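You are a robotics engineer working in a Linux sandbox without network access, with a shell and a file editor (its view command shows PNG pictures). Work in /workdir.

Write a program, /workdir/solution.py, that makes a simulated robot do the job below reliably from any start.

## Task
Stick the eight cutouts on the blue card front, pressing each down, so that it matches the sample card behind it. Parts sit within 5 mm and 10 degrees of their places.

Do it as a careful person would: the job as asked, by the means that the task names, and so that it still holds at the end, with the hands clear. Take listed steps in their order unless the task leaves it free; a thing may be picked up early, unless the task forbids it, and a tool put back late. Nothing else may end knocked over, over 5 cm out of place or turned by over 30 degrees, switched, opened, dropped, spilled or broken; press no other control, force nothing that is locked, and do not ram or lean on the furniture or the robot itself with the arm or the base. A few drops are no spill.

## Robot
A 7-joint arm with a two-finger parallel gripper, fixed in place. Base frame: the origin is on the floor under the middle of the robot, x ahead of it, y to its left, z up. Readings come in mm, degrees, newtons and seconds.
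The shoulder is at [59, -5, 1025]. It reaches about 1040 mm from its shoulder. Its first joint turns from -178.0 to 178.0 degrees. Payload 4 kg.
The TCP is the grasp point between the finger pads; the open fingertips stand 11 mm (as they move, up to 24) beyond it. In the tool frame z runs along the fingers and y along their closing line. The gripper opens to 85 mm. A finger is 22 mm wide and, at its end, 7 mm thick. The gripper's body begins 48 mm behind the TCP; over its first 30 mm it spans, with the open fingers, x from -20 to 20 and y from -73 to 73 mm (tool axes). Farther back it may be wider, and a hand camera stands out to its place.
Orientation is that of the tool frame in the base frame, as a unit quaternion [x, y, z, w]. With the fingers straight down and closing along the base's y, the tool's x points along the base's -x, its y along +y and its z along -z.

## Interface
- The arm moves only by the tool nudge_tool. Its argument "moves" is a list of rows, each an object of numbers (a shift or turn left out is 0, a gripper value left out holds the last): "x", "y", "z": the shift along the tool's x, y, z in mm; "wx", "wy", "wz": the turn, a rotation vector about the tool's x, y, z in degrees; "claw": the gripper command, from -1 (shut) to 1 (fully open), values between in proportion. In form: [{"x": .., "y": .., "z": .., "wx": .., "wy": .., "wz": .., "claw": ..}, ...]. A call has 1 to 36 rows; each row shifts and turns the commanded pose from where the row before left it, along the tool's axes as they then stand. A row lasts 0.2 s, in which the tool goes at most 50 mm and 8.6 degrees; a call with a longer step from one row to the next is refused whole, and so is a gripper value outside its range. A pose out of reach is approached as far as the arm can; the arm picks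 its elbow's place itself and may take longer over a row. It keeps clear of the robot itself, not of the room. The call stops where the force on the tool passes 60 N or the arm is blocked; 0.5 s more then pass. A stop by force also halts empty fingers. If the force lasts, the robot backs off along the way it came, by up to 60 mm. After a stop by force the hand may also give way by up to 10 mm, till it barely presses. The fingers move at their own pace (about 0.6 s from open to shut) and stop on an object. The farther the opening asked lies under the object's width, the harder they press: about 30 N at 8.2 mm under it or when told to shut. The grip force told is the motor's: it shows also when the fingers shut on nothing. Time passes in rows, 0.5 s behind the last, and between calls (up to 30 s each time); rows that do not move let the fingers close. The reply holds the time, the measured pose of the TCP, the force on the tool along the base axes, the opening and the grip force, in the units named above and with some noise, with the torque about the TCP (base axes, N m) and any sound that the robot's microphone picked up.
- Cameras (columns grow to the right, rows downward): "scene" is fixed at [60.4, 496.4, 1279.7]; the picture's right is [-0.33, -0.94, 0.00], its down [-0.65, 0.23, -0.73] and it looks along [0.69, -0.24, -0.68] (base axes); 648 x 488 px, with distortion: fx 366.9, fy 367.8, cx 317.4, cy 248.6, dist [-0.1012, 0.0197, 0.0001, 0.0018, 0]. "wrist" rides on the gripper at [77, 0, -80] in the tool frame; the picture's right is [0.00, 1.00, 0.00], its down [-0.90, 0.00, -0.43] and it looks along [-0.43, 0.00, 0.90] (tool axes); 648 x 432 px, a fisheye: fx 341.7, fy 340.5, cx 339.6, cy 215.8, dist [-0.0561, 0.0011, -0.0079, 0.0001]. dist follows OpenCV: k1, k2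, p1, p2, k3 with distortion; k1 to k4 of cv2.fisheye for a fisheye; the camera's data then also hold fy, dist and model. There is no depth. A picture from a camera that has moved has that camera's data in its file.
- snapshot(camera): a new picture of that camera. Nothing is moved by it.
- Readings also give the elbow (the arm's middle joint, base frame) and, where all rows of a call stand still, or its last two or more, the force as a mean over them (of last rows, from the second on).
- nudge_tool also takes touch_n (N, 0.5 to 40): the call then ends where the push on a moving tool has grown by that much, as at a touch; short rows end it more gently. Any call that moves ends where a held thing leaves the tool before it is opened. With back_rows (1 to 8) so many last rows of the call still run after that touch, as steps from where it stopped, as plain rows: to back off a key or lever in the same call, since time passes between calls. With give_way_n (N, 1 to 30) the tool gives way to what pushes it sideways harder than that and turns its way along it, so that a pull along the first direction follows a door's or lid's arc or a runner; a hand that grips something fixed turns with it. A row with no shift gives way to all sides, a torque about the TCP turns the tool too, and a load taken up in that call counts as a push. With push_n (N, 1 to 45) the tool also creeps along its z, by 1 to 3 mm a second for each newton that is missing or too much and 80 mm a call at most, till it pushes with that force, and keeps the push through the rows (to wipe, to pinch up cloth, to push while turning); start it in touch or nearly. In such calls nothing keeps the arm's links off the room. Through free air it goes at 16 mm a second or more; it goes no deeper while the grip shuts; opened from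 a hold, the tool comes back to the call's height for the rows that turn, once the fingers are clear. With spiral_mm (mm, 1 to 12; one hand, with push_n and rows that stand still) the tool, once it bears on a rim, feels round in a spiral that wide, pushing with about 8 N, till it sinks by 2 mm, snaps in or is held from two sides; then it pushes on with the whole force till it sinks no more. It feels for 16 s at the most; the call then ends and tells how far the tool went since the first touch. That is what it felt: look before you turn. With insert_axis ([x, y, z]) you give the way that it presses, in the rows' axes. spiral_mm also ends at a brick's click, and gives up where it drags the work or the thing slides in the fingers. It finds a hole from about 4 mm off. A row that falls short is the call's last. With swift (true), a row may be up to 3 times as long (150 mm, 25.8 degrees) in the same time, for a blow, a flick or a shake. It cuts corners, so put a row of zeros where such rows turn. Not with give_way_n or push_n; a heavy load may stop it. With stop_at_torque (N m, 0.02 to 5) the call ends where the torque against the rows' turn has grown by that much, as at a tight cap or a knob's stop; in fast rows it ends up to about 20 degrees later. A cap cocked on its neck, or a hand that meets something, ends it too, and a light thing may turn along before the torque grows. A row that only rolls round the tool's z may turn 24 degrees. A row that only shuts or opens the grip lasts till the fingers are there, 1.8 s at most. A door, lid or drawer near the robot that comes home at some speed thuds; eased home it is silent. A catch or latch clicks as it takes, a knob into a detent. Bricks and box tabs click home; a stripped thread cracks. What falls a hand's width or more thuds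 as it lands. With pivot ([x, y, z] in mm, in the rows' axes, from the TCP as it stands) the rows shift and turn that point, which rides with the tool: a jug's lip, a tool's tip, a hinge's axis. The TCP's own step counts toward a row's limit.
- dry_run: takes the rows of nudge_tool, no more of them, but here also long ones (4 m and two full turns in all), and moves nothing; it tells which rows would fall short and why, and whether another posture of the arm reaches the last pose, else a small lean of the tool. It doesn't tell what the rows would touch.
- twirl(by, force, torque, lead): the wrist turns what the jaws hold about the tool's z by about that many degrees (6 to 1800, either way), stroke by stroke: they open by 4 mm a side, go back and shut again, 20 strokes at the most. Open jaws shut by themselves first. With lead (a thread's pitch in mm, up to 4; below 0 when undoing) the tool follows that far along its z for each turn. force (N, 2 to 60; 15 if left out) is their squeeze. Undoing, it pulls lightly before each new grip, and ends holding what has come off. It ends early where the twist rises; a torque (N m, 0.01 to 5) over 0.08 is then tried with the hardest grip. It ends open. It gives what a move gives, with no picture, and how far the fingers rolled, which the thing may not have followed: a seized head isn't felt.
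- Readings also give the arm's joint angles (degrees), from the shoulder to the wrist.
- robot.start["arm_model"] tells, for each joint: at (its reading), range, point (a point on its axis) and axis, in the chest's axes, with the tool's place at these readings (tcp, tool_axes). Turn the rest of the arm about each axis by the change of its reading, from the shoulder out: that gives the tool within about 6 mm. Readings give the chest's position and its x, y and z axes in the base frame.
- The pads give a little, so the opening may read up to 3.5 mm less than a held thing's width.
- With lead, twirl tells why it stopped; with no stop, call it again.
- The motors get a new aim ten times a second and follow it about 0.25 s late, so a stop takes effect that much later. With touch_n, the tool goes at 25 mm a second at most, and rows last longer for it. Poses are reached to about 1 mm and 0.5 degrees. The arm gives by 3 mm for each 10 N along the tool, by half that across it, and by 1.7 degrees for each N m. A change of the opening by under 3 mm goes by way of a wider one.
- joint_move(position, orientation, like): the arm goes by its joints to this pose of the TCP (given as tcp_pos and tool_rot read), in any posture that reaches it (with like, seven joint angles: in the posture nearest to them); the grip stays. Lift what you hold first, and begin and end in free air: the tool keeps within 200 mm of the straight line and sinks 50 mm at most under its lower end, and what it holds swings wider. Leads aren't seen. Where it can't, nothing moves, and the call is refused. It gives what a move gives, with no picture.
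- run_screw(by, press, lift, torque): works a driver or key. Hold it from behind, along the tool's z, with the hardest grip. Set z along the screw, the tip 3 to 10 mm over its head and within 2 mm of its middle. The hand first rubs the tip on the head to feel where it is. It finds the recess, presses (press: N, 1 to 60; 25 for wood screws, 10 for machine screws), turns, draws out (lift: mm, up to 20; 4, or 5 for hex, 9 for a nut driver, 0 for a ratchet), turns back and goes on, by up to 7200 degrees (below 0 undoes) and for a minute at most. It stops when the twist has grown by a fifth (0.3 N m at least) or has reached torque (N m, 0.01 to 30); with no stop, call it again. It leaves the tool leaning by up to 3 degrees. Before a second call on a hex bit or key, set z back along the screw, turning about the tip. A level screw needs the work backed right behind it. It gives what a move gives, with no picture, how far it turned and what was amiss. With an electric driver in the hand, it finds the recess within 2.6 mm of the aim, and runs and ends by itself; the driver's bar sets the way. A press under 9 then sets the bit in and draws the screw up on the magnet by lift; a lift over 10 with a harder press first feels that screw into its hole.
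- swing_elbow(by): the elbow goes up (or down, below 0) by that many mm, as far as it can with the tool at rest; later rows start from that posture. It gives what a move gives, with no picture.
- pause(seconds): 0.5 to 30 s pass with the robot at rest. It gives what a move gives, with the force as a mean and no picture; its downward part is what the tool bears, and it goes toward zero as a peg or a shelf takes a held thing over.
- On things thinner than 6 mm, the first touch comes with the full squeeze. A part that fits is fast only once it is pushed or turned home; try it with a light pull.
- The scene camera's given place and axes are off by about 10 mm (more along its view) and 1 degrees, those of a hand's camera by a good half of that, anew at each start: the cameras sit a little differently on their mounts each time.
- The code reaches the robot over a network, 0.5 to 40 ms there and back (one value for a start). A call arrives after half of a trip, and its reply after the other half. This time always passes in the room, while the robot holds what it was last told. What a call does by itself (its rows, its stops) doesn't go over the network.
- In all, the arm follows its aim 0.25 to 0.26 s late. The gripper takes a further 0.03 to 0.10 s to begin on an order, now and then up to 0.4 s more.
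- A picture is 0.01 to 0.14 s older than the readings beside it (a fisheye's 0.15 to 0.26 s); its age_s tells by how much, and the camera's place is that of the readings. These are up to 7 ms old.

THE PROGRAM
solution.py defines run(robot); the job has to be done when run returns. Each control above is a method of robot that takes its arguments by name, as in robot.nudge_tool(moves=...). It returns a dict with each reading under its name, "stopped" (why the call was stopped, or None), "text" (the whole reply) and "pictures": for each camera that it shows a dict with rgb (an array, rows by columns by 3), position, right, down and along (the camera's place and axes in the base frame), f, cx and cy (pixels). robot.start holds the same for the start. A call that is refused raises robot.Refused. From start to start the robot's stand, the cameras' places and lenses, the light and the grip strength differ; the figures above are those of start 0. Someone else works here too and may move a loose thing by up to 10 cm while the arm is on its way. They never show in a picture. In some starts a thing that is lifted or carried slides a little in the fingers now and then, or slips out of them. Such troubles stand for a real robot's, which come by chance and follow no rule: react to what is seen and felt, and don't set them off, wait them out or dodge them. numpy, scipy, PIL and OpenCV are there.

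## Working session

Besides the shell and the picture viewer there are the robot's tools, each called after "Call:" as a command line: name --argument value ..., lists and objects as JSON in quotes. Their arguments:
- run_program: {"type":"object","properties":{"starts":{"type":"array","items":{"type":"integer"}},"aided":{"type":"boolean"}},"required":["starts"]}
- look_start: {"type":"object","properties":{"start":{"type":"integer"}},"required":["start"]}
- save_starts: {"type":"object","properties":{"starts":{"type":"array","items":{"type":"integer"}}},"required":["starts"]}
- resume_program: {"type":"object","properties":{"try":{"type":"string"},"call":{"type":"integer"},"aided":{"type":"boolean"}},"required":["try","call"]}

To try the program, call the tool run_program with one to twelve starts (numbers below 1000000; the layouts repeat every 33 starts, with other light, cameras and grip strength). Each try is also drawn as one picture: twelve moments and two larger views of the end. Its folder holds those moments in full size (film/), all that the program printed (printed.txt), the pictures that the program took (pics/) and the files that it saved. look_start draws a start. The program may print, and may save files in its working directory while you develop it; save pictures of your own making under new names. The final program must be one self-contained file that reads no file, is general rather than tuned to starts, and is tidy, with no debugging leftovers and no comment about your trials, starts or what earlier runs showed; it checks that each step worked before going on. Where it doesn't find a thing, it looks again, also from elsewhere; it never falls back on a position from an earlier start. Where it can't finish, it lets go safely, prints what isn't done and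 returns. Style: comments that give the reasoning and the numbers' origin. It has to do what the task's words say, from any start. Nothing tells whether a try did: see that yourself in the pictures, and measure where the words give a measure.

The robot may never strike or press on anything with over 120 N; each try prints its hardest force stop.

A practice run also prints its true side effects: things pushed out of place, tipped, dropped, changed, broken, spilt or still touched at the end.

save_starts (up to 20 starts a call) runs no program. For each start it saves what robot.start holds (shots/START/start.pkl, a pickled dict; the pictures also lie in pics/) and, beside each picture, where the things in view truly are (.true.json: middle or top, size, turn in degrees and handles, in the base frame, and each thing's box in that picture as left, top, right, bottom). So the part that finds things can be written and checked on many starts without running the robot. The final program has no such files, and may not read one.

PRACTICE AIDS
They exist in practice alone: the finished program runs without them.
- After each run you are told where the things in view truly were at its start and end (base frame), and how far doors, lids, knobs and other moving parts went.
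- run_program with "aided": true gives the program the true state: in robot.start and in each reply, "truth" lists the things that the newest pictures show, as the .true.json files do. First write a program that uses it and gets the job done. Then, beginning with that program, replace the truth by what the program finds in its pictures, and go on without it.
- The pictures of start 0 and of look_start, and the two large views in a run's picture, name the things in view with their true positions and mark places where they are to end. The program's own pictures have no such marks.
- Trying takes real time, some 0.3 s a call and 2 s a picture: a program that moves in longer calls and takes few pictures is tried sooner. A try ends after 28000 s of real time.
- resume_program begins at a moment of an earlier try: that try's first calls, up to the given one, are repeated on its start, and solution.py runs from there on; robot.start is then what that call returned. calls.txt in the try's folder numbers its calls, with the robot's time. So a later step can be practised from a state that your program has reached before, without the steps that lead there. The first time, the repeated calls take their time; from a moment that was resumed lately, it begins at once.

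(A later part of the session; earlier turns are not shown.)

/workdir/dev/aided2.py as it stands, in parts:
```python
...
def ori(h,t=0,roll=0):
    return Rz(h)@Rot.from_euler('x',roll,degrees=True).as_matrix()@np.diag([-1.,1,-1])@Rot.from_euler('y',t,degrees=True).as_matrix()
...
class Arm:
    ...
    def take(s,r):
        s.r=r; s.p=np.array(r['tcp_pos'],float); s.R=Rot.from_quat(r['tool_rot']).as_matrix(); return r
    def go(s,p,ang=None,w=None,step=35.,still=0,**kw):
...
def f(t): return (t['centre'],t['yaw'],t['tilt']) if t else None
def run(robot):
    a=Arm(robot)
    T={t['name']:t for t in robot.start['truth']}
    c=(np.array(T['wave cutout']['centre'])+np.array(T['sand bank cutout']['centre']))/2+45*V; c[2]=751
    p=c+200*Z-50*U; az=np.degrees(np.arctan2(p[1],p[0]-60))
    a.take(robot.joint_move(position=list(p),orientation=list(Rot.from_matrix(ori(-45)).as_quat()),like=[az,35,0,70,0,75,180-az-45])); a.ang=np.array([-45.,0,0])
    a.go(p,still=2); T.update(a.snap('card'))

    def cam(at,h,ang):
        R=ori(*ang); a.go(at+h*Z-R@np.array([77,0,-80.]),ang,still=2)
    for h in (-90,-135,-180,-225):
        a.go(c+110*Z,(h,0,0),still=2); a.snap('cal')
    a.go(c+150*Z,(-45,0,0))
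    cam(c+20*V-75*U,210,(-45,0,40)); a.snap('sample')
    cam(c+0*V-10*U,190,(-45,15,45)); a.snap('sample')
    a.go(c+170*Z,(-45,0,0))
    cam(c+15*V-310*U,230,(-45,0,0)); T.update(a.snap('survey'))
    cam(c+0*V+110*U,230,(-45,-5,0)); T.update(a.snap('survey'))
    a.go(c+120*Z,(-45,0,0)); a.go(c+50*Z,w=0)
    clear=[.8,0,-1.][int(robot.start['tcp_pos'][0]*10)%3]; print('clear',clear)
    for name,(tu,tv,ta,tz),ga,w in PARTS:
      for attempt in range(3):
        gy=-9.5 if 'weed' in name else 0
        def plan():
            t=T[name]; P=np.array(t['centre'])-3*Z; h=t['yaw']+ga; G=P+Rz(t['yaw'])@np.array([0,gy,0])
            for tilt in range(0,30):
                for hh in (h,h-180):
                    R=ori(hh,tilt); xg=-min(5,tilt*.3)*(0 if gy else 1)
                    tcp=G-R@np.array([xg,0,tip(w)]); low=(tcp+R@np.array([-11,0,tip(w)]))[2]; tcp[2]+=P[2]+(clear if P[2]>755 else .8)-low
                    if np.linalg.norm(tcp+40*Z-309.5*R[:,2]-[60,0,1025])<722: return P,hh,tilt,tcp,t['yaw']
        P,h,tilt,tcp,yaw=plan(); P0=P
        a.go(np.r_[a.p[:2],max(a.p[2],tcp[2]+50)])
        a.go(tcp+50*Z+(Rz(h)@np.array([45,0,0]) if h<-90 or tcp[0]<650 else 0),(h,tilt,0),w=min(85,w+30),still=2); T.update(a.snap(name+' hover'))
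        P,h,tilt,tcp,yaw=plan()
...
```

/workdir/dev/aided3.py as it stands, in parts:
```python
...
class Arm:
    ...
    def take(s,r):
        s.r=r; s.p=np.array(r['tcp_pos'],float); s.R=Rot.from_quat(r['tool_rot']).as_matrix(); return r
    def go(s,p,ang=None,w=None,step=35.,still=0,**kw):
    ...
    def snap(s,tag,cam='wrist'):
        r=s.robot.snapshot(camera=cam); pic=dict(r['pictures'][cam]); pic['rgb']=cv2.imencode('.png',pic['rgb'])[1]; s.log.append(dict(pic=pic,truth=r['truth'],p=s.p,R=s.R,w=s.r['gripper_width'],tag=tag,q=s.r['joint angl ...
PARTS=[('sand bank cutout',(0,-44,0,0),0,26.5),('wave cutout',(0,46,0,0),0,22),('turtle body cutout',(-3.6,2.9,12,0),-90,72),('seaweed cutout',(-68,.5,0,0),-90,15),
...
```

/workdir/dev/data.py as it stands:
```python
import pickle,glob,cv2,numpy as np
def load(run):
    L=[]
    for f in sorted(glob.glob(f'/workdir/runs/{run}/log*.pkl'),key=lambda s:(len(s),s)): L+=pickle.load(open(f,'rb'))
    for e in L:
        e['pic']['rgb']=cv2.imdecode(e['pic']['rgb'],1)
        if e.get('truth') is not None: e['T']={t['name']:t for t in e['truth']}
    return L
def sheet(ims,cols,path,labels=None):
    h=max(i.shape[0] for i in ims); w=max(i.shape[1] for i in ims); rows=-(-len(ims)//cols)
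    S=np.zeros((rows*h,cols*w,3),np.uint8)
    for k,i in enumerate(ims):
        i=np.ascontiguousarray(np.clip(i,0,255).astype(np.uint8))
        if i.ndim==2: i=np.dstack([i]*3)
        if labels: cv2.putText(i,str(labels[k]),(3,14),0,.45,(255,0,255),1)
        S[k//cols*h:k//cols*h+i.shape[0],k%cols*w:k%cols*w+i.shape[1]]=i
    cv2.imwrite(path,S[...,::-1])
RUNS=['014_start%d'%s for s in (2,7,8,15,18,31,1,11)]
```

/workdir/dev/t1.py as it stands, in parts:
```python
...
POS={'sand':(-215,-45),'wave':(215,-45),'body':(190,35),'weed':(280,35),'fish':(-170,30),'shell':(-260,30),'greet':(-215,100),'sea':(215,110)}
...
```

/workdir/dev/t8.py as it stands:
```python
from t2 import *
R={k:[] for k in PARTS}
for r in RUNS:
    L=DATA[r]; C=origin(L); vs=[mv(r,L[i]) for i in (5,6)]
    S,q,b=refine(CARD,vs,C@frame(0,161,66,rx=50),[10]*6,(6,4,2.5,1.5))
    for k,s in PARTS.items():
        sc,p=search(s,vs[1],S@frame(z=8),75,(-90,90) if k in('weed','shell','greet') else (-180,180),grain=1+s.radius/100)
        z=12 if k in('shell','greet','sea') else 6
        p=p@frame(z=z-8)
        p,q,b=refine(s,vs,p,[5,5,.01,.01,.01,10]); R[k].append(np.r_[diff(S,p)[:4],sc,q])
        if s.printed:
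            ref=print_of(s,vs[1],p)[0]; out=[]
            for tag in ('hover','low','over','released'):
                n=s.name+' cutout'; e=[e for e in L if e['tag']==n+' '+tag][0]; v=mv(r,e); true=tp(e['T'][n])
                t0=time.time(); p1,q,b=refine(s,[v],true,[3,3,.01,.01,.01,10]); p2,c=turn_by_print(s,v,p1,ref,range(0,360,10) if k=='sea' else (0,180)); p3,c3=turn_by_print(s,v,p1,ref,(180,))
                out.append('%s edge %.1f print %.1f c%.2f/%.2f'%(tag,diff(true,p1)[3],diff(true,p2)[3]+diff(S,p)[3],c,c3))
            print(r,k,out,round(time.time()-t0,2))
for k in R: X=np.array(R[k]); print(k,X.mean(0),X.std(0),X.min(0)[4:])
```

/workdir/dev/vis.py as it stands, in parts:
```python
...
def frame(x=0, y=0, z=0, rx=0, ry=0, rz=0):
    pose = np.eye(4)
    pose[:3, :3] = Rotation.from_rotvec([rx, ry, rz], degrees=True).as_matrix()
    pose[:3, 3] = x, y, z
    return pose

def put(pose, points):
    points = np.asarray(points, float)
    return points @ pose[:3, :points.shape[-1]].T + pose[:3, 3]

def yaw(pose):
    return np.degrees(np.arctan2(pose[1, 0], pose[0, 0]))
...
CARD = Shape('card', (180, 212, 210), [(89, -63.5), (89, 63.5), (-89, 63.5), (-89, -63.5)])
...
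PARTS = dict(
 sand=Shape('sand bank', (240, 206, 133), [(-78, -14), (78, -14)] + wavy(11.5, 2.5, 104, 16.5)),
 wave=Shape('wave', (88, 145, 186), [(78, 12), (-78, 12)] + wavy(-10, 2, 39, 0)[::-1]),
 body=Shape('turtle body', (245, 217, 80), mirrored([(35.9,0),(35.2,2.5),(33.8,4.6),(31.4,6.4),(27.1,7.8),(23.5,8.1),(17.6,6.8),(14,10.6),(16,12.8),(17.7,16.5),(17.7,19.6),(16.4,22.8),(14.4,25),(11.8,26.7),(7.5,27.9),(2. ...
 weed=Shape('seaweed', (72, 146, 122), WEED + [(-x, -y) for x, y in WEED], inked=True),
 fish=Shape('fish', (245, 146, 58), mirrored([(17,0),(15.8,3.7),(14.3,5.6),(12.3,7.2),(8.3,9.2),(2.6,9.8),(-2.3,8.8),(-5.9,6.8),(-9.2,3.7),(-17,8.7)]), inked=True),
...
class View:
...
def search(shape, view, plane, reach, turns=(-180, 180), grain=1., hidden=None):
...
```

```bash
cd /workdir/dev; sed -i 's/diff(true,p2)\[3\]+diff(S,p)\[3\]/diff(true,p2)[3]-diff(S,p)[3]/' t8.py; python t8.py | grep " sea \[" | cut -c1-200; cat > t9.py <<'E'
from t1 import *
for st in range(40):
    s=pickle.load(open(f'/workdir/shots/{st}/start.pkl','rb')); import json
    T={t['name']:t for f in glob.glob(f'/workdir/shots/{st}/pics/*.true.json') for t in json.load(open(f))['things']}
    k=[k for k in POS if PARTS[k].name+' cutout' in T][0]
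    c=np.array(T[PARTS[k].name+' cutout']['centre'])-put(frame(rz=-45),POS[k]); c[2]=751
    tool=frame(*s['tcp_pos']); tool[:3,:3]=Rotation.from_quat(s['tool_rot']).as_matrix(); row=[]; t0=time.time()
    for v in (View(s['pictures']['scene']),View(s['pictures']['wrist'],tool,s['gripper_width'])):
        sc,p=max((search(CARD,v,frame(500,0,z),550,(-90,90),5.) for z in range(620,900,30)),key=lambda x:x[0])
        row.append('%.2f %s %d'%(sc,np.round(p[:3,3]-c),yaw(p)))
    print(st,row,round(time.time()-t0,1))
E
python t9.py
```

```text
014_start2 sea ['hover edge -0.1 print 0.7 c0.87/0.43', 'low edge 0.3 print 0.3 c0.85/0.45', 'over edge 2.8 print 1.2 c0.73/0.34', 'released edge 0.2 print 0.0 c0.82/0.41'] 0.22
014_start7 sea ['hover edge 0.2 print 0.4 c0.90/0.50', 'low edge -0.2 print 0.0 c0.89/0.48', 'over edge -0.2 print 0.1 c0.81/0.43', 'released edge -0.8 print 0.3 c0.86/0.47'] 0.25
014_start8 sea ['hover edge -0.1 print 0.1 c0.87/0.52', 'low edge -0.0 print -0.1 c0.85/0.51', 'over edge 0.6 print 0.8 c0.81/0.46', 'released edge -0.7 print -0.3 c0.85/0.50'] 0.27
014_start15 sea ['hover edge 0.3 print -0.4 c0.81/0.46', 'low edge -0.6 print 0.1 c0.83/0.43', 'over edge 1.1 print 0.1 c0.89/0.55', 'released edge -0.4 print -0.5 c0.84/0.46'] 0.23
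014_start18 sea ['hover edge -0.1 print -0.1 c0.90/0.53', 'low edge -0.3 print 0.3 c0.90/0.49', 'over edge 0.3 print 0.5 c0.86/0.46', 'released edge 0.0 print 0.8 c0.87/0.50'] 0.24
014_start31 sea ['hover edge -0.3 print -0.2 c0.88/0.52', 'low edge -0.2 print -0.6 c0.89/0.50', 'over edge -0.8 print -0.6 c0.87/0.49', 'released edge -0.4 print -1.1 c0.85/0.47'] 0.28
014_start1 sea ['hover edge 0.0 print -0.0 c0.84/0.49', 'low edge 0.0 print -0.9 c0.76/0.45', 'over edge 4.2 print 0.9 c0.79/0.48', 'released edge 0.1 print -0.6 c0.83/0.54'] 0.21
014_start11 sea ['hover edge 0.0 print 0.8 c0.87/0.41', 'low edge -0.1 print 0.8 c0.87/0.42', 'over edge 0.4 print 0.9 c0.83/0.40', 'released edge -0.0 print 0.6 c0.88/0.44'] 0.21
0 ['0.91 [ 20.  -1. -11.] -44', '0.79 [  30.  124. -131.] 47'] 2.0
1 ['0.92 [ 36.  25. -41.] -44', '0.91 [  6.   0. -11.] -44'] 1.9
2 ['0.94 [ 36.  54. -41.] -44', '0.92 [ -4.   9. -11.] -44'] 1.9
3 ['0.88 [ 11.  15. -11.] -44', '0.83 [  31.  105. -131.] 47'] 1.9
4 ['0.87 [10.  6. 19.] -44', '0.81 [ 30. -14. -41.] -44'] 1.8
5 ['0.91 [-10.  30. -11.] -44', '0.90 [ 25. -15. -11.] -44'] 1.9
6 ['0.93 [-10.  35. -41.] -44', '0.76 [ 30.  -5. -11.] -44'] 1.8
7 ['0.93 [ 15.  50. -41.] -44', '0.78 [ 100.    5. -131.] 47'] 1.9
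8 ['0.94 [ 15.   1. -41.] -44', '0.60 [ 135.  -34. -131.] -44'] 1.9
9 ['0.95 [ -5.   4. -11.] -44', '0.94 [ 10.  -6. -11.] -44'] 1.9
10 ['0.90 [ 16. -20. -11.] -44', '0.92 [  1.   0. -11.] -44'] 1.8
11 ['0.93 [ 36. -16. -41.] -44', '0.82 [ 11.  -6. -11.] -44'] 1.7
12 ['0.93 [ 26. -25. -41.] -44', '0.75 [ 31. -15. -41.] -44'] 1.8
13 ['0.92 [ 15. -14. -41.] -44', '0.80 [  60.  166. -131.] 47'] 1.9
14 ['0.88 [ 15.  10. -11.] -44', '0.90 [ 20.  -5. -11.] -44'] 1.8
15 ['0.91 [-10. -25. -41.] -44', '0.81 [-10.  -5. -11.] -44'] 1.8
16 ['0.92 [  0.  20. -11.] -44', '0.86 [ 40.   5. -41.] -44'] 1.9
17 ['0.73 [ 20.  26. -11.] -44', '0.85 [ 15.  -9. -11.] -44'] 1.8
18 ['0.91 [ 31.  -5. -11.] -44', '0.93 [ -4.  -5. -11.] -44'] 1.8
19 ['0.79 [ 21.  -1. -11.] -44', '0.87 [  1.  -1. -11.] -44'] 1.8
20 ['0.90 [ -4.  40. -41.] -44', '0.60 [ 131.  -30. -131.] 47'] 1.8
21 ['0.79 [  0. -14.  19.] -44', '0.76 [  90.   -9. -131.] 47'] 1.8
22 ['0.91 [ 20. -15. -41.] -44', '0.91 [  5.  15. -11.] -44'] 1.9
23 ['0.93 [ 15.   5. -11.] -44', '0.93 [  0.  25. -11.] -44'] 1.8
24 ['0.89 [-15.  40. -71.] -44', '0.89 [  5.  -5. -11.] -44'] 1.9
25 ['0.93 [  0.   1. -11.] -44', '0.94 [  5.   6. -11.] -44'] 1.8
26 ['0.86 [ 55. -15. -41.] -44', '0.84 [  5.   5. -11.] -44'] 1.9
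27 ['0.91 [ 15. -10. -41.] -44', '0.69 [ 50. 280.  49.] 47'] 1.9
28 ['0.90 [ 10. -25. -11.] -44', '0.87 [  0.  10. -11.] -44'] 1.9
29 ['0.83 [ 10.  26. -11.] -44', '0.75 [ 15.  -4. -11.] -44'] 1.9
30 ['0.89 [25. 20. 19.] -44', '0.89 [ 25.   5. -11.] -44'] 1.9
31 ['0.93 [ 10. -25. -41.] -44', '0.91 [ 10.  -5. -11.] -44'] 1.9
32 ['0.93 [  5.  21. -11.] -44', '0.58 [ -90. -224.  -41.] -44'] 1.9
33 ['0.87 [  0.   4. -11.] -44', '0.90 [  0.   4. -11.] -44'] 1.8
34 ['0.91 [  1.  -5. -11.] -44', '0.91 [  6.  10. -11.] -44'] 1.8
35 ['0.90 [-19.  14. -11.] -44', '0.92 [  1.   4. -11.] -44'] 1.8
36 ['0.91 [ 31.  50. -41.] -44', '0.83 [ -4.   0. -11.] -44'] 1.9
37 ['0.93 [ 20. -24. -41.] -44', '0.78 [ 10.  -4. -11.] -44'] 1.9
38 ['0.90 [  5.  50. -11.] -44', '0.90 [ 20. -10. -11.] -44'] 1.9
39 ['0.88 [ 30. -10. -11.] -44', '0.92 [ 20.  15. -41.] -44'] 1.8
```

```bash
cd /workdir; python - <<'E'
s=open('dev/aided2.py').read()
s=s[:s.index('PARTS=')]+'''
def run(robot):
    np.set_printoptions(precision=2,suppress=True)
    a=Arm(robot)
    T={t['name']:t for t in robot.start['truth']}
    c=(np.array(T['wave cutout']['centre'])+np.array(T['sand bank cutout']['centre']))/2+45*V; c[2]=751
    p=c+200*Z-50*U; az=np.degrees(np.arctan2(p[1],p[0]-60))
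    a.take(robot.joint_move(position=list(p),orientation=list(Rot.from_matrix(ori(-45)).as_quat()),like=[az,35,0,70,0,75,180-az-45])); a.ang=np.array([-45.,0,0])
    print('jm',a.p-p)
    def rep(tag,p,ang): print(tag.ljust(8),a.p-p,Rot.from_matrix(a.R@ori(*ang).T).as_rotvec(degrees=True),a.r['joint angles'],a.r['ft_force'])
    for mode in ('measured','commanded'):
      print(mode)
      for off,ang in (((-170,30),(-45,0,0)),((59,4),(-45,0,0)),((215,110),(-135,7,0)),((52,-45),(-135,7,0)),((-68,0),(-135,0,0))):
        p=c+off[0]*U+off[1]*V+80*Z
        for tag,q,kw in (('across',p,{}),('again',p,{}),('again',p,{}),('down',p-15*Z,dict(step=5)),('down',p-30*Z,dict(step=1.5,touch_n=4)),('wait',p-30*Z,{}),('up',p,dict(step=10))):
            a.go(q,ang,still=0,**kw); rep(tag,q,ang)
            if mode=='commanded': a.p,a.R=q.copy(),ori(*ang)
    a.go(c+45*Z,(-45,0,0),w=0,still=3)
    for k in range(4):
        S=c+24*Z+(k*20-30)*U
        a.go(S+10*Z); a.go(S-4*Z,step=1.5,touch_n=3); rep('touch',S,a.ang)
        if k%2: a.take(robot.nudge_tool(moves=[{'x':0}]*8,push_n=10))
        else: a.take(robot.nudge_tool(moves=[{'z':1}]*3+[{'x':0}]*4))
        rep('push_n' if k%2 else 'pos',S,a.ang); print(a.r['text'][:600])
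        a.go(S+10*Z,step=3)
'''
open('solution.py','w').write(s)
E
```

```text
(no output)
```

Call:
run_program --starts '[0]' --aided true

```text
start 0: the program ran to its end; ended at 129 s after 88 calls; force stops 0; side effects: none; picture: runs/015_start0/film.png
truly, at the start (base frame, mm): sand bank cutout middle [361.0, 481.0, 759.0], turned -45.0 degrees; wave cutout middle [665.0, 177.0, 759.0], turned -45.0 degrees; turtle body cutout middle [703.0, 251.0, 759.0], turned -45.0 degrees; seaweed cutout middle [767.0, 187.0, 759.0], turned -45.0 degrees; fish cutout middle [445.0, 502.0, 759.0], turned -45.0 degrees; turtle shell cutout middle [382.0, 566.0, 759.0], turned -45.0 degrees; greeting cutout middle [463.0, 583.0, 759.0], turned -45.0 degrees; seashell cutout middle [774.0, 286.0, 759.0], turned -45.0 degrees; blue card front middle [544.0, 361.0, 750.0], turned -45.0 degrees; card project board middle [580.0, 396.0, 748.0], turned -45.0 degrees; sample card middle [654.0, 470.0, 807.0], turned -45.0 degrees
truly, at the end (base frame, mm): sand bank cutout middle [361.0, 481.0, 759.0], turned -45.0 degrees; wave cutout middle [665.0, 177.0, 759.0], turned -45.0 degrees; turtle body cutout middle [703.0, 251.0, 759.0], turned -45.0 degrees; seaweed cutout middle [767.0, 187.0, 759.0], turned -45.0 degrees; fish cutout middle [445.0, 502.0, 759.0], turned -45.0 degrees; turtle shell cutout middle [382.0, 566.0, 759.0], turned -45.0 degrees; greeting cutout middle [463.0, 583.0, 759.0], turned -45.0 degrees; blue card front middle [545.0, 361.0, 750.0], turned -45.0 degrees; card project board middle [580.0, 396.0, 748.0], turned -45.0 degrees; sample card middle [654.0, 470.0, 807.0], turned -45.0 degrees
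ool_rot: [0.383, 0.924, 0.001, 0.0]
ft_force: [-1.4, 0.0, 5.3]
mean force: [-1.1, -0.95, 4.96]
moment: [-0.04, 0.03, 0.0]
gripper_width: 0.0
finger_force: 20.1
joint angles: [54.7, 57.7, 31.9, 71.4, -31.4, 59.3, 116.0]
elbow: [274.0, 287.2, 1247.3]
joints allow a turn about the tool's z of: [310.0, -110.0]
chest position: [-0.1, -0.1, 1024.9]
chest axes: [[1.0, 0.0, 0.0001], [0.0, 1.0, 0.0001], [-0.0001, -0.0001, 1.0]]
touch    [-0.05  0.61 -0.2 ] [0.   0.   0.08] [52.4, 57.8, 31.1, 70.6, -30.5, 59.6, 117.1] [-0.2, -0.3, 0.5]
push_n   [ 0.35  0.81 -0.5 ] [-0.11  0.04  0.08] [52.4, 57.9, 31.0, 70.3, -30.3, 59.7, 116.8] [-2.6, -0.9, 11.1]
time: 114.8
tcp_pos: [538.1, 368.7, 774.5]
tool_rot: [0.382, 0.924, -0.001, 0.0]
ft_force: [-2.6, -0.9, 11.1]
mean force: [-2.51, -1.48, 9.12]
moment: [-0.02, 0.08, 0.03]
gripper_width: 0.0
finger_force: 19.2
joint angles: [52.4, 57.9, 31.0, 70.3, -30.3, 59.7, 116.8]
elbow: [289.2, 278.4, 1243.0]
joints allow a turn about the tool's z of: [310.0, -110.0]
chest position: [-0.2, -0.1, 1024.9]
chest axes: [[1.0, 0.0, 0.0002], [0.0, 1.0, 0.0002], [-0.0002, -0.0002, 1.0]]
touch    [ 0.41  0.25 -0.3 ] [-0.11  0.04  0.08] [49.9, 58.0, 30.2, 69.6, -29.4, 59.9, 118.1] [-0.7, 0.4, 0.3]
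pos      [ 0.61  0.25 -0.4 ] [-0.04 -0.11  0.08] [49.9, 58.0, 30.1, 69.6, -29.4, 59.8, 118.1] [-0.4, -0.1, 4.5]
time: 121.4
tcp_pos: [552.5, 354.0, 774.6]
tool_rot: [0.382, 0.924, 0.0, 0.001]
ft_force: [-0.4, -0.1, 4.5]
mean force: [-1.29, -0.86, 5.08]
moment: [-0.03, 0.05, 0.02]
gripper_width: 0.0
finger_force: 20.4
joint angles: [49.9, 58.0, 30.1, 69.6, -29.4, 59.8, 118.1]
elbow: [293.3, 271.6, 1242.7]
joints allow a turn about the tool's z of: [310.0, -110.0]
chest position: [-0.1, -0.1, 1024.9]
chest axes: [[1.0, 0.0, 0.0001], [0.0, 1.0, 0.0001], [-0.0001, -0.0001, 1.0]]
touch    [-0.33 -0.51 -0.2 ] [-0.04 -0.11  0.08] [47.5, 58.1, 29.3, 68.9, -28.6, 59.9, 119.4] [-0.7, 0.4, -0.5]
push_n   [-0.23 -0.51 -0.5 ] [0.   0.   0.08] [47.4, 58.1, 29.1, 68.9, -28.5, 59.8, 119.4] [-3.2, -2.8, 11.9]
time: 128.0
tcp_pos: [565.8, 339.1, 774.5]
tool_rot: [0.382, 0.924, 0.0, 0.0]
ft_force: [-3.2, -2.8, 11.9]
mean force: [-3.17, -2.1, 9.22]
moment: [-0.05, 0.13, 0.02]
gripper_width: 0.0
finger_force: 20.0
joint angles: [47.4, 58.1, 29.1, 68.9, -28.5, 59.8, 119.4]
elbow: [306.4, 260.6, 1243.6]
joints allow a turn about the tool's z of: [310.0, -100.0]
chest position: [-0.3, -0.2, 1024.9]
chest axes: [[1.0, 0.0, 0.0003], [0.0, 1.0, 0.0002], [-0.0003, -0.0002, 1.0]]
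```

```bash
cd /workdir; head -76 runs/015_start0/printed.txt | cut -c1-125
```

```text
jm [-0.16  0.62 -0.6 ]
measured
across   [-0.52  0.56  2.2 ] [ 0.17 -0.19  0.18] [56.1, 54.7, 8.7, 58.9, -7.7, 66.5, 87.2] [0.3, -0.4, -0.8]
again    [-0.52 -0.64 -0.9 ] [ 0.32 -0.13  0.23] [55.9, 54.7, 8.5, 59.5, -7.8, 66.0, 87.4] [-0.2, 0.4, -1.4]
again    [ 0.08 -0.34 -0.1 ] [-0.17  0.19 -0.18] [56.0, 55.2, 8.7, 58.4, -7.8, 67.1, 86.8] [-0.3, 0.4, -0.3]
down     [ 1.18  0.26 -0.2 ] [-0.17  0.19 -0.28] [56.5, 56.4, 9.9, 58.9, -9.1, 65.6, 87.6] [0.8, -0.3, -0.8]
down     [-0.42  0.26 -0.3 ] [0.26 0.02 0.18] [56.4, 56.9, 9.4, 60.6, -9.0, 62.8, 88.2] [0.3, -0.8, -0.4]
wait     [-0.02  0.26  0.4 ] [ 0.36 -0.03  0.18] [56.4, 56.9, 9.4, 60.6, -9.0, 62.8, 88.2] [-0.2, -0.2, -0.2]
up       [-0.32 -0.34 -0.6 ] [-0.45 -0.19 -0.18] [56.6, 55.2, 9.7, 58.4, -8.2, 67.2, 87.0] [-1.2, 0.2, -0.4]
across   [0.03 1.77 0.8 ] [ 0.39  0.34 -0.03] [34.7, 53.2, 8.1, 62.4, -7.7, 64.9, 108.4] [0.5, 0.3, 0.6]
again    [ 0.13 -0.93 -0.2 ] [-0.51 -0.04 -0.13] [35.2, 53.2, 8.6, 62.8, -7.1, 64.7, 107.9] [0.5, -0.5, 1.5]
again    [ 0.33  0.67 -0.4 ] [ 0.02 -0.26  0.33] [35.0, 53.0, 8.2, 63.2, -7.2, 64.0, 108.5] [0.0, 0.0, 0.3]
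down     [-0.17 -0.33 -0.8 ] [ 0.13  0.32 -0.13] [34.6, 54.2, 7.9, 63.6, -7.5, 62.8, 108.4] [0.7, 0.0, 0.2]
down     [ 0.23 -0.83  0.6 ] [ 0.06 -0.15 -0.18] [34.8, 55.0, 7.8, 64.8, -7.3, 60.5, 108.2] [0.4, 0.5, 0.2]
wait     [-0.27  0.27  0.6 ] [ 0.06 -0.15 -0.18] [34.8, 55.0, 7.8, 64.7, -7.2, 60.5, 108.1] [0.2, 0.6, -0.4]
up       [0.33 0.27 0.2 ] [ 0.08 -0.41  0.33] [35.3, 52.9, 9.0, 63.3, -7.8, 64.1, 109.0] [-1.1, -1.0, 0.6]
SHORT time: 24.0
tcp_pos: [758.3, 288.9, 829.1]
tool_rot: [0.899, 0.435, 0.049, -0.024]
ft_force: [0.3, 1.1, 0.0]
moment: [-0.03, 0.01, 0.0]
gripper_width: 85.3
finger_force: 0.0
joint angles: [21.5, 80.0, 22.2, 2.2, -25.3, 92.6, 30.8]
elbow: [446.7, 148.3, 1093.4]
out of reach, approached as far as the arm can: row 13 (row 13: joint 4 at its end (1 is at the shoulder); short by 16.0 mm a
joints allow a turn about the tool's z of: [200.0, -140.0]
chest position: [0.0, -0.0, 1024.9]
chest axes: [[1.0, 0.0, 0.0], [0.0, 1.0, 0.0], [0.0, 0.0, 1.0]]
across   [-16.33   2.33  -1.9 ] [-0.54  0.52  6.64] [21.5, 80.0, 22.2, 2.2, -25.3, 92.6, 30.8] [0.3, 1.1, 0.0]
SHORT time: 25.3
tcp_pos: [765.1, 286.7, 828.9]
tool_rot: [0.909, 0.411, 0.057, -0.024]
ft_force: [-1.4, -0.2, -0.1]
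moment: [-0.01, -0.01, -0.01]
gripper_width: 85.3
finger_force: 0.1
joint angles: [21.1, 80.2, 24.0, 1.8, -27.1, 91.8, 28.0]
elbow: [447.5, 142.7, 1094.7]
out of reach, approached as far as the arm can: row 1 (row 1: joint 4 at its end (1 is at the shoulder); short by 10.0 mm and
joints allow a turn about the tool's z of: [200.0, -140.0]
chest position: [0.0, -0.0, 1024.9]
chest axes: [[1.0, 0.0, 0.0], [0.0, 1.0, 0.0], [0.0, 0.0, 1.0]]
again    [-9.53  0.13 -2.1 ] [-0.06 -0.2   3.65] [21.1, 80.2, 24.0, 1.8, -27.1, 91.8, 28.0] [-1.4, -0.2, -0.1]
SHORT time: 26.0
tcp_pos: [765.8, 286.3, 829.9]
tool_rot: [0.913, 0.404, 0.058, -0.024]
ft_force: [0.4, -0.2, -0.3]
moment: [-0.01, -0.01, -0.02]
gripper_width: 85.3
finger_force: 0.2
joint angles: [21.1, 80.2, 24.0, 1.5, -27.0, 91.9, 26.9]
elbow: [447.5, 142.7, 1094.7]
out of reach, approached as far as the arm can: row 1 (row 1: joint 4 at its end (1 is at the shoulder); short by 8.0 mm and 
joints allow a turn about the tool's z of: [200.0, -140.0]
chest position: [0.0, -0.0, 1024.9]
chest axes: [[1.0, 0.0, 0.0], [0.0, 1.0, 0.0], [0.0, 0.0, 1.0]]
again    [-8.83 -0.27 -1.1 ] [ 0.02 -0.26  2.73] [21.1, 80.2, 24.0, 1.5, -27.0, 91.9, 26.9] [0.4, -0.2, -0.3]
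SHORT time: 27.9
tcp_pos: [769.8, 285.8, 818.4]
tool_rot: [0.922, 0.382, 0.06, -0.021]
ft_force: [-0.1, -0.4, 0.1]
moment: [0.0, -0.01, -0.05]
gripper_width: 85.3
finger_force: 0.1
joint angles: [21.3, 81.0, 29.9, 1.6, -32.4, 90.7, 24.3]
elbow: [450.2, 144.7, 1088.5]
out of reach, approached as far as the arm can: row 4 (row 4: joint 4 at its end (1 is at the shoulder); short by 5.0 mm and 
joints allow a turn about the tool's z of: [200.0, -150.0]
chest position: [0.0, -0.0, 1024.9]
chest axes: [[1.0, 0.0, 0.0], [0.0, 1.0, 0.0], [0.0, 0.0, 1.0]]
down     [-4.83 -0.77  2.4 ] [-0.09 -0.48 -0.01] [21.3, 81.0, 29.9, 1.6, -32.4, 90.7, 24.3] [-0.1, -0.4, 0.1]
down     [-2.33 -0.57 -0.4 ] [ 0.28 -0.46 -0.1 ] [21.4, 82.4, 54.0, 1.1, -56.9, 90.0, 24.2] [-0.2, -0.2, -0.2]
SHORT time: 32.0
tcp_pos: [772.5, 285.7, 801.8]
tool_rot: [0.922, 0.381, 0.06, -0.025]
```

```bash
cd /workdir; grep -E "^(measured|commanded|across|again|down|wait|up|touch|pos|push)" runs/015_start0/printed.txt | cut -c1-48 | tail -n +23; grep -m1 "out of reach" runs/015_start0/printed.txt
```

```text
across   [0.73 0.27 0.5 ] [ 0.03 -0.19  0.11] [5
again    [ 0.03  0.37 -0.9 ] [-0.02 -0.08  0.11]
again    [-0.17 -0.53  0.5 ] [-0.02 -0.08  0.11]
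down     [ 0.13 -0.13  0.  ] [ 0.02  0.19 -0.24]
down     [-0.77  0.07 -0.4 ] [ 0.02  0.19 -0.24]
wait     [-0.17 -0.23 -0.2 ] [-0.08 -0.24  0.25]
up       [ 0.53 -0.73  0.3 ] [0.1  0.21 0.24] [5
across   [ 0.46 -0.1  -1.  ] [-0.27 -0.24 -0.44]
again    [ 0.36 -0.2   0.1 ] [0.12 0.3  0.03] [6
again    [-0.54  1.4   0.3 ] [-0.06 -0.15  0.03]
down     [-0.74 -0.7  -0.2 ] [-0.06 -0.15  0.03]
down     [ 0.86  0.1  -0.4 ] [0.08 0.41 0.03] [6
wait     [-0.64  0.2   0.3 ] [ 0.04 -0.11  0.03]
up       [-0.44 -0.8   0.3 ] [ 0.04 -0.11  0.03]
commanded
across   [ 1.08  0.26 -1.5 ] [-0.11  0.04 -0.03]
again    [ 0.48  0.66 -0.8 ] [-0.04 -0.11 -0.13]
again    [ 0.48  0.56 -0.9 ] [-0.04 -0.11 -0.13]
down     [ 1.08  0.96 -0.4 ] [ 0.    0.   -0.13]
down     [ 0.78  1.06 -0.2 ] [-0.04 -0.11 -0.13]
wait     [0.78 1.06 0.  ] [-0.04 -0.11 -0.13] [6
up       [0.68 0.86 0.7 ] [-0.04 -0.11 -0.13] [6
across   [0.43 1.37 0.4 ] [ 0.19  0.17 -0.03] [4
again    [0.53 1.07 0.5 ] [-0.04 -0.11 -0.13] [4
again    [0.53 1.17 0.7 ] [-0.04 -0.11 -0.13] [4
down     [ 0.53  1.57 -0.2 ] [-0.11  0.04 -0.13]
down     [ 1.03  0.87 -0.1 ] [ 0.    0.   -0.13]
wait     [1.03 0.87 0.  ] [-0.04 -0.11 -0.13] [4
up       [1.03 0.87 0.1 ] [-0.04 -0.11 -0.13] [4
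across   [-12.63   2.63   0.1 ] [-0.28  0.03  5.
again    [-12.73   2.63   0.1 ] [-0.28  0.03  5.
again    [-12.73   2.73   0.2 ] [-0.28  0.03  5.
down     [-12.63   2.73   0.1 ] [-0.28  0.03  5.
down     [-12.83   2.13   0.2 ] [-0.33  0.13  5.
wait     [-12.83   2.03   0.1 ] [-0.33  0.13  5.
up       [-12.83   2.03  -0.4 ] [-0.28  0.03  5.
across   [-12.47 -20.13  -0.4 ] [-0.09 -0.14  5.
again    [-11.97 -20.13  -0.6 ] [-0.18  0.07  5.
again    [-12.07 -20.13  -0.8 ] [-0.33  0.13  5.
down     [-12.67 -20.13  -0.9 ] [-0.33  0.13  5.
down     [-12.47 -20.33  -1.  ] [-0.33  0.13  5.
wait     [-12.47 -20.13  -0.6 ] [-0.18  0.07  5.
up       [-12.47 -20.33   0.2 ] [-0.28  0.03  5.
across   [-23.74 -25.1   -1.4 ] [-0.57 -0.11  5.
again    [-23.94 -25.4   -2.  ] [-0.47 -0.07  5.
again    [-23.84 -25.4   -1.8 ] [-0.32 -0.13  5.
down     [-23.04 -26.    -2.  ] [-0.47 -0.07  5.
down     [-23.94 -25.6   -1.7 ] [-0.47 -0.07  5.
wait     [-23.94 -25.5   -1.5 ] [-0.32 -0.13  5.
up       [-23.84 -25.6   -1.  ] [-0.42 -0.18  5.
touch    [ 0.29 -0.53 -0.2 ] [0.   0.   0.08] [5
pos      [ 0.39 -0.43 -0.3 ] [ 0.11 -0.04 -0.03]
touch    [-0.05  0.61 -0.2 ] [0.   0.   0.08] [5
push_n   [ 0.35  0.81 -0.5 ] [-0.11  0.04  0.08]
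touch    [ 0.41  0.25 -0.3 ] [-0.11  0.04  0.08]
pos      [ 0.61  0.25 -0.4 ] [-0.04 -0.11  0.08]
touch    [-0.33 -0.51 -0.2 ] [-0.04 -0.11  0.08]
push_n   [-0.23 -0.51 -0.5 ] [0.   0.   0.08] [4
out of reach, approached as far as the arm can: row 13 (row 13: joint 4 at its end (1 is at the shoulder); short by 16.0 mm and 7.0 degrees)
```

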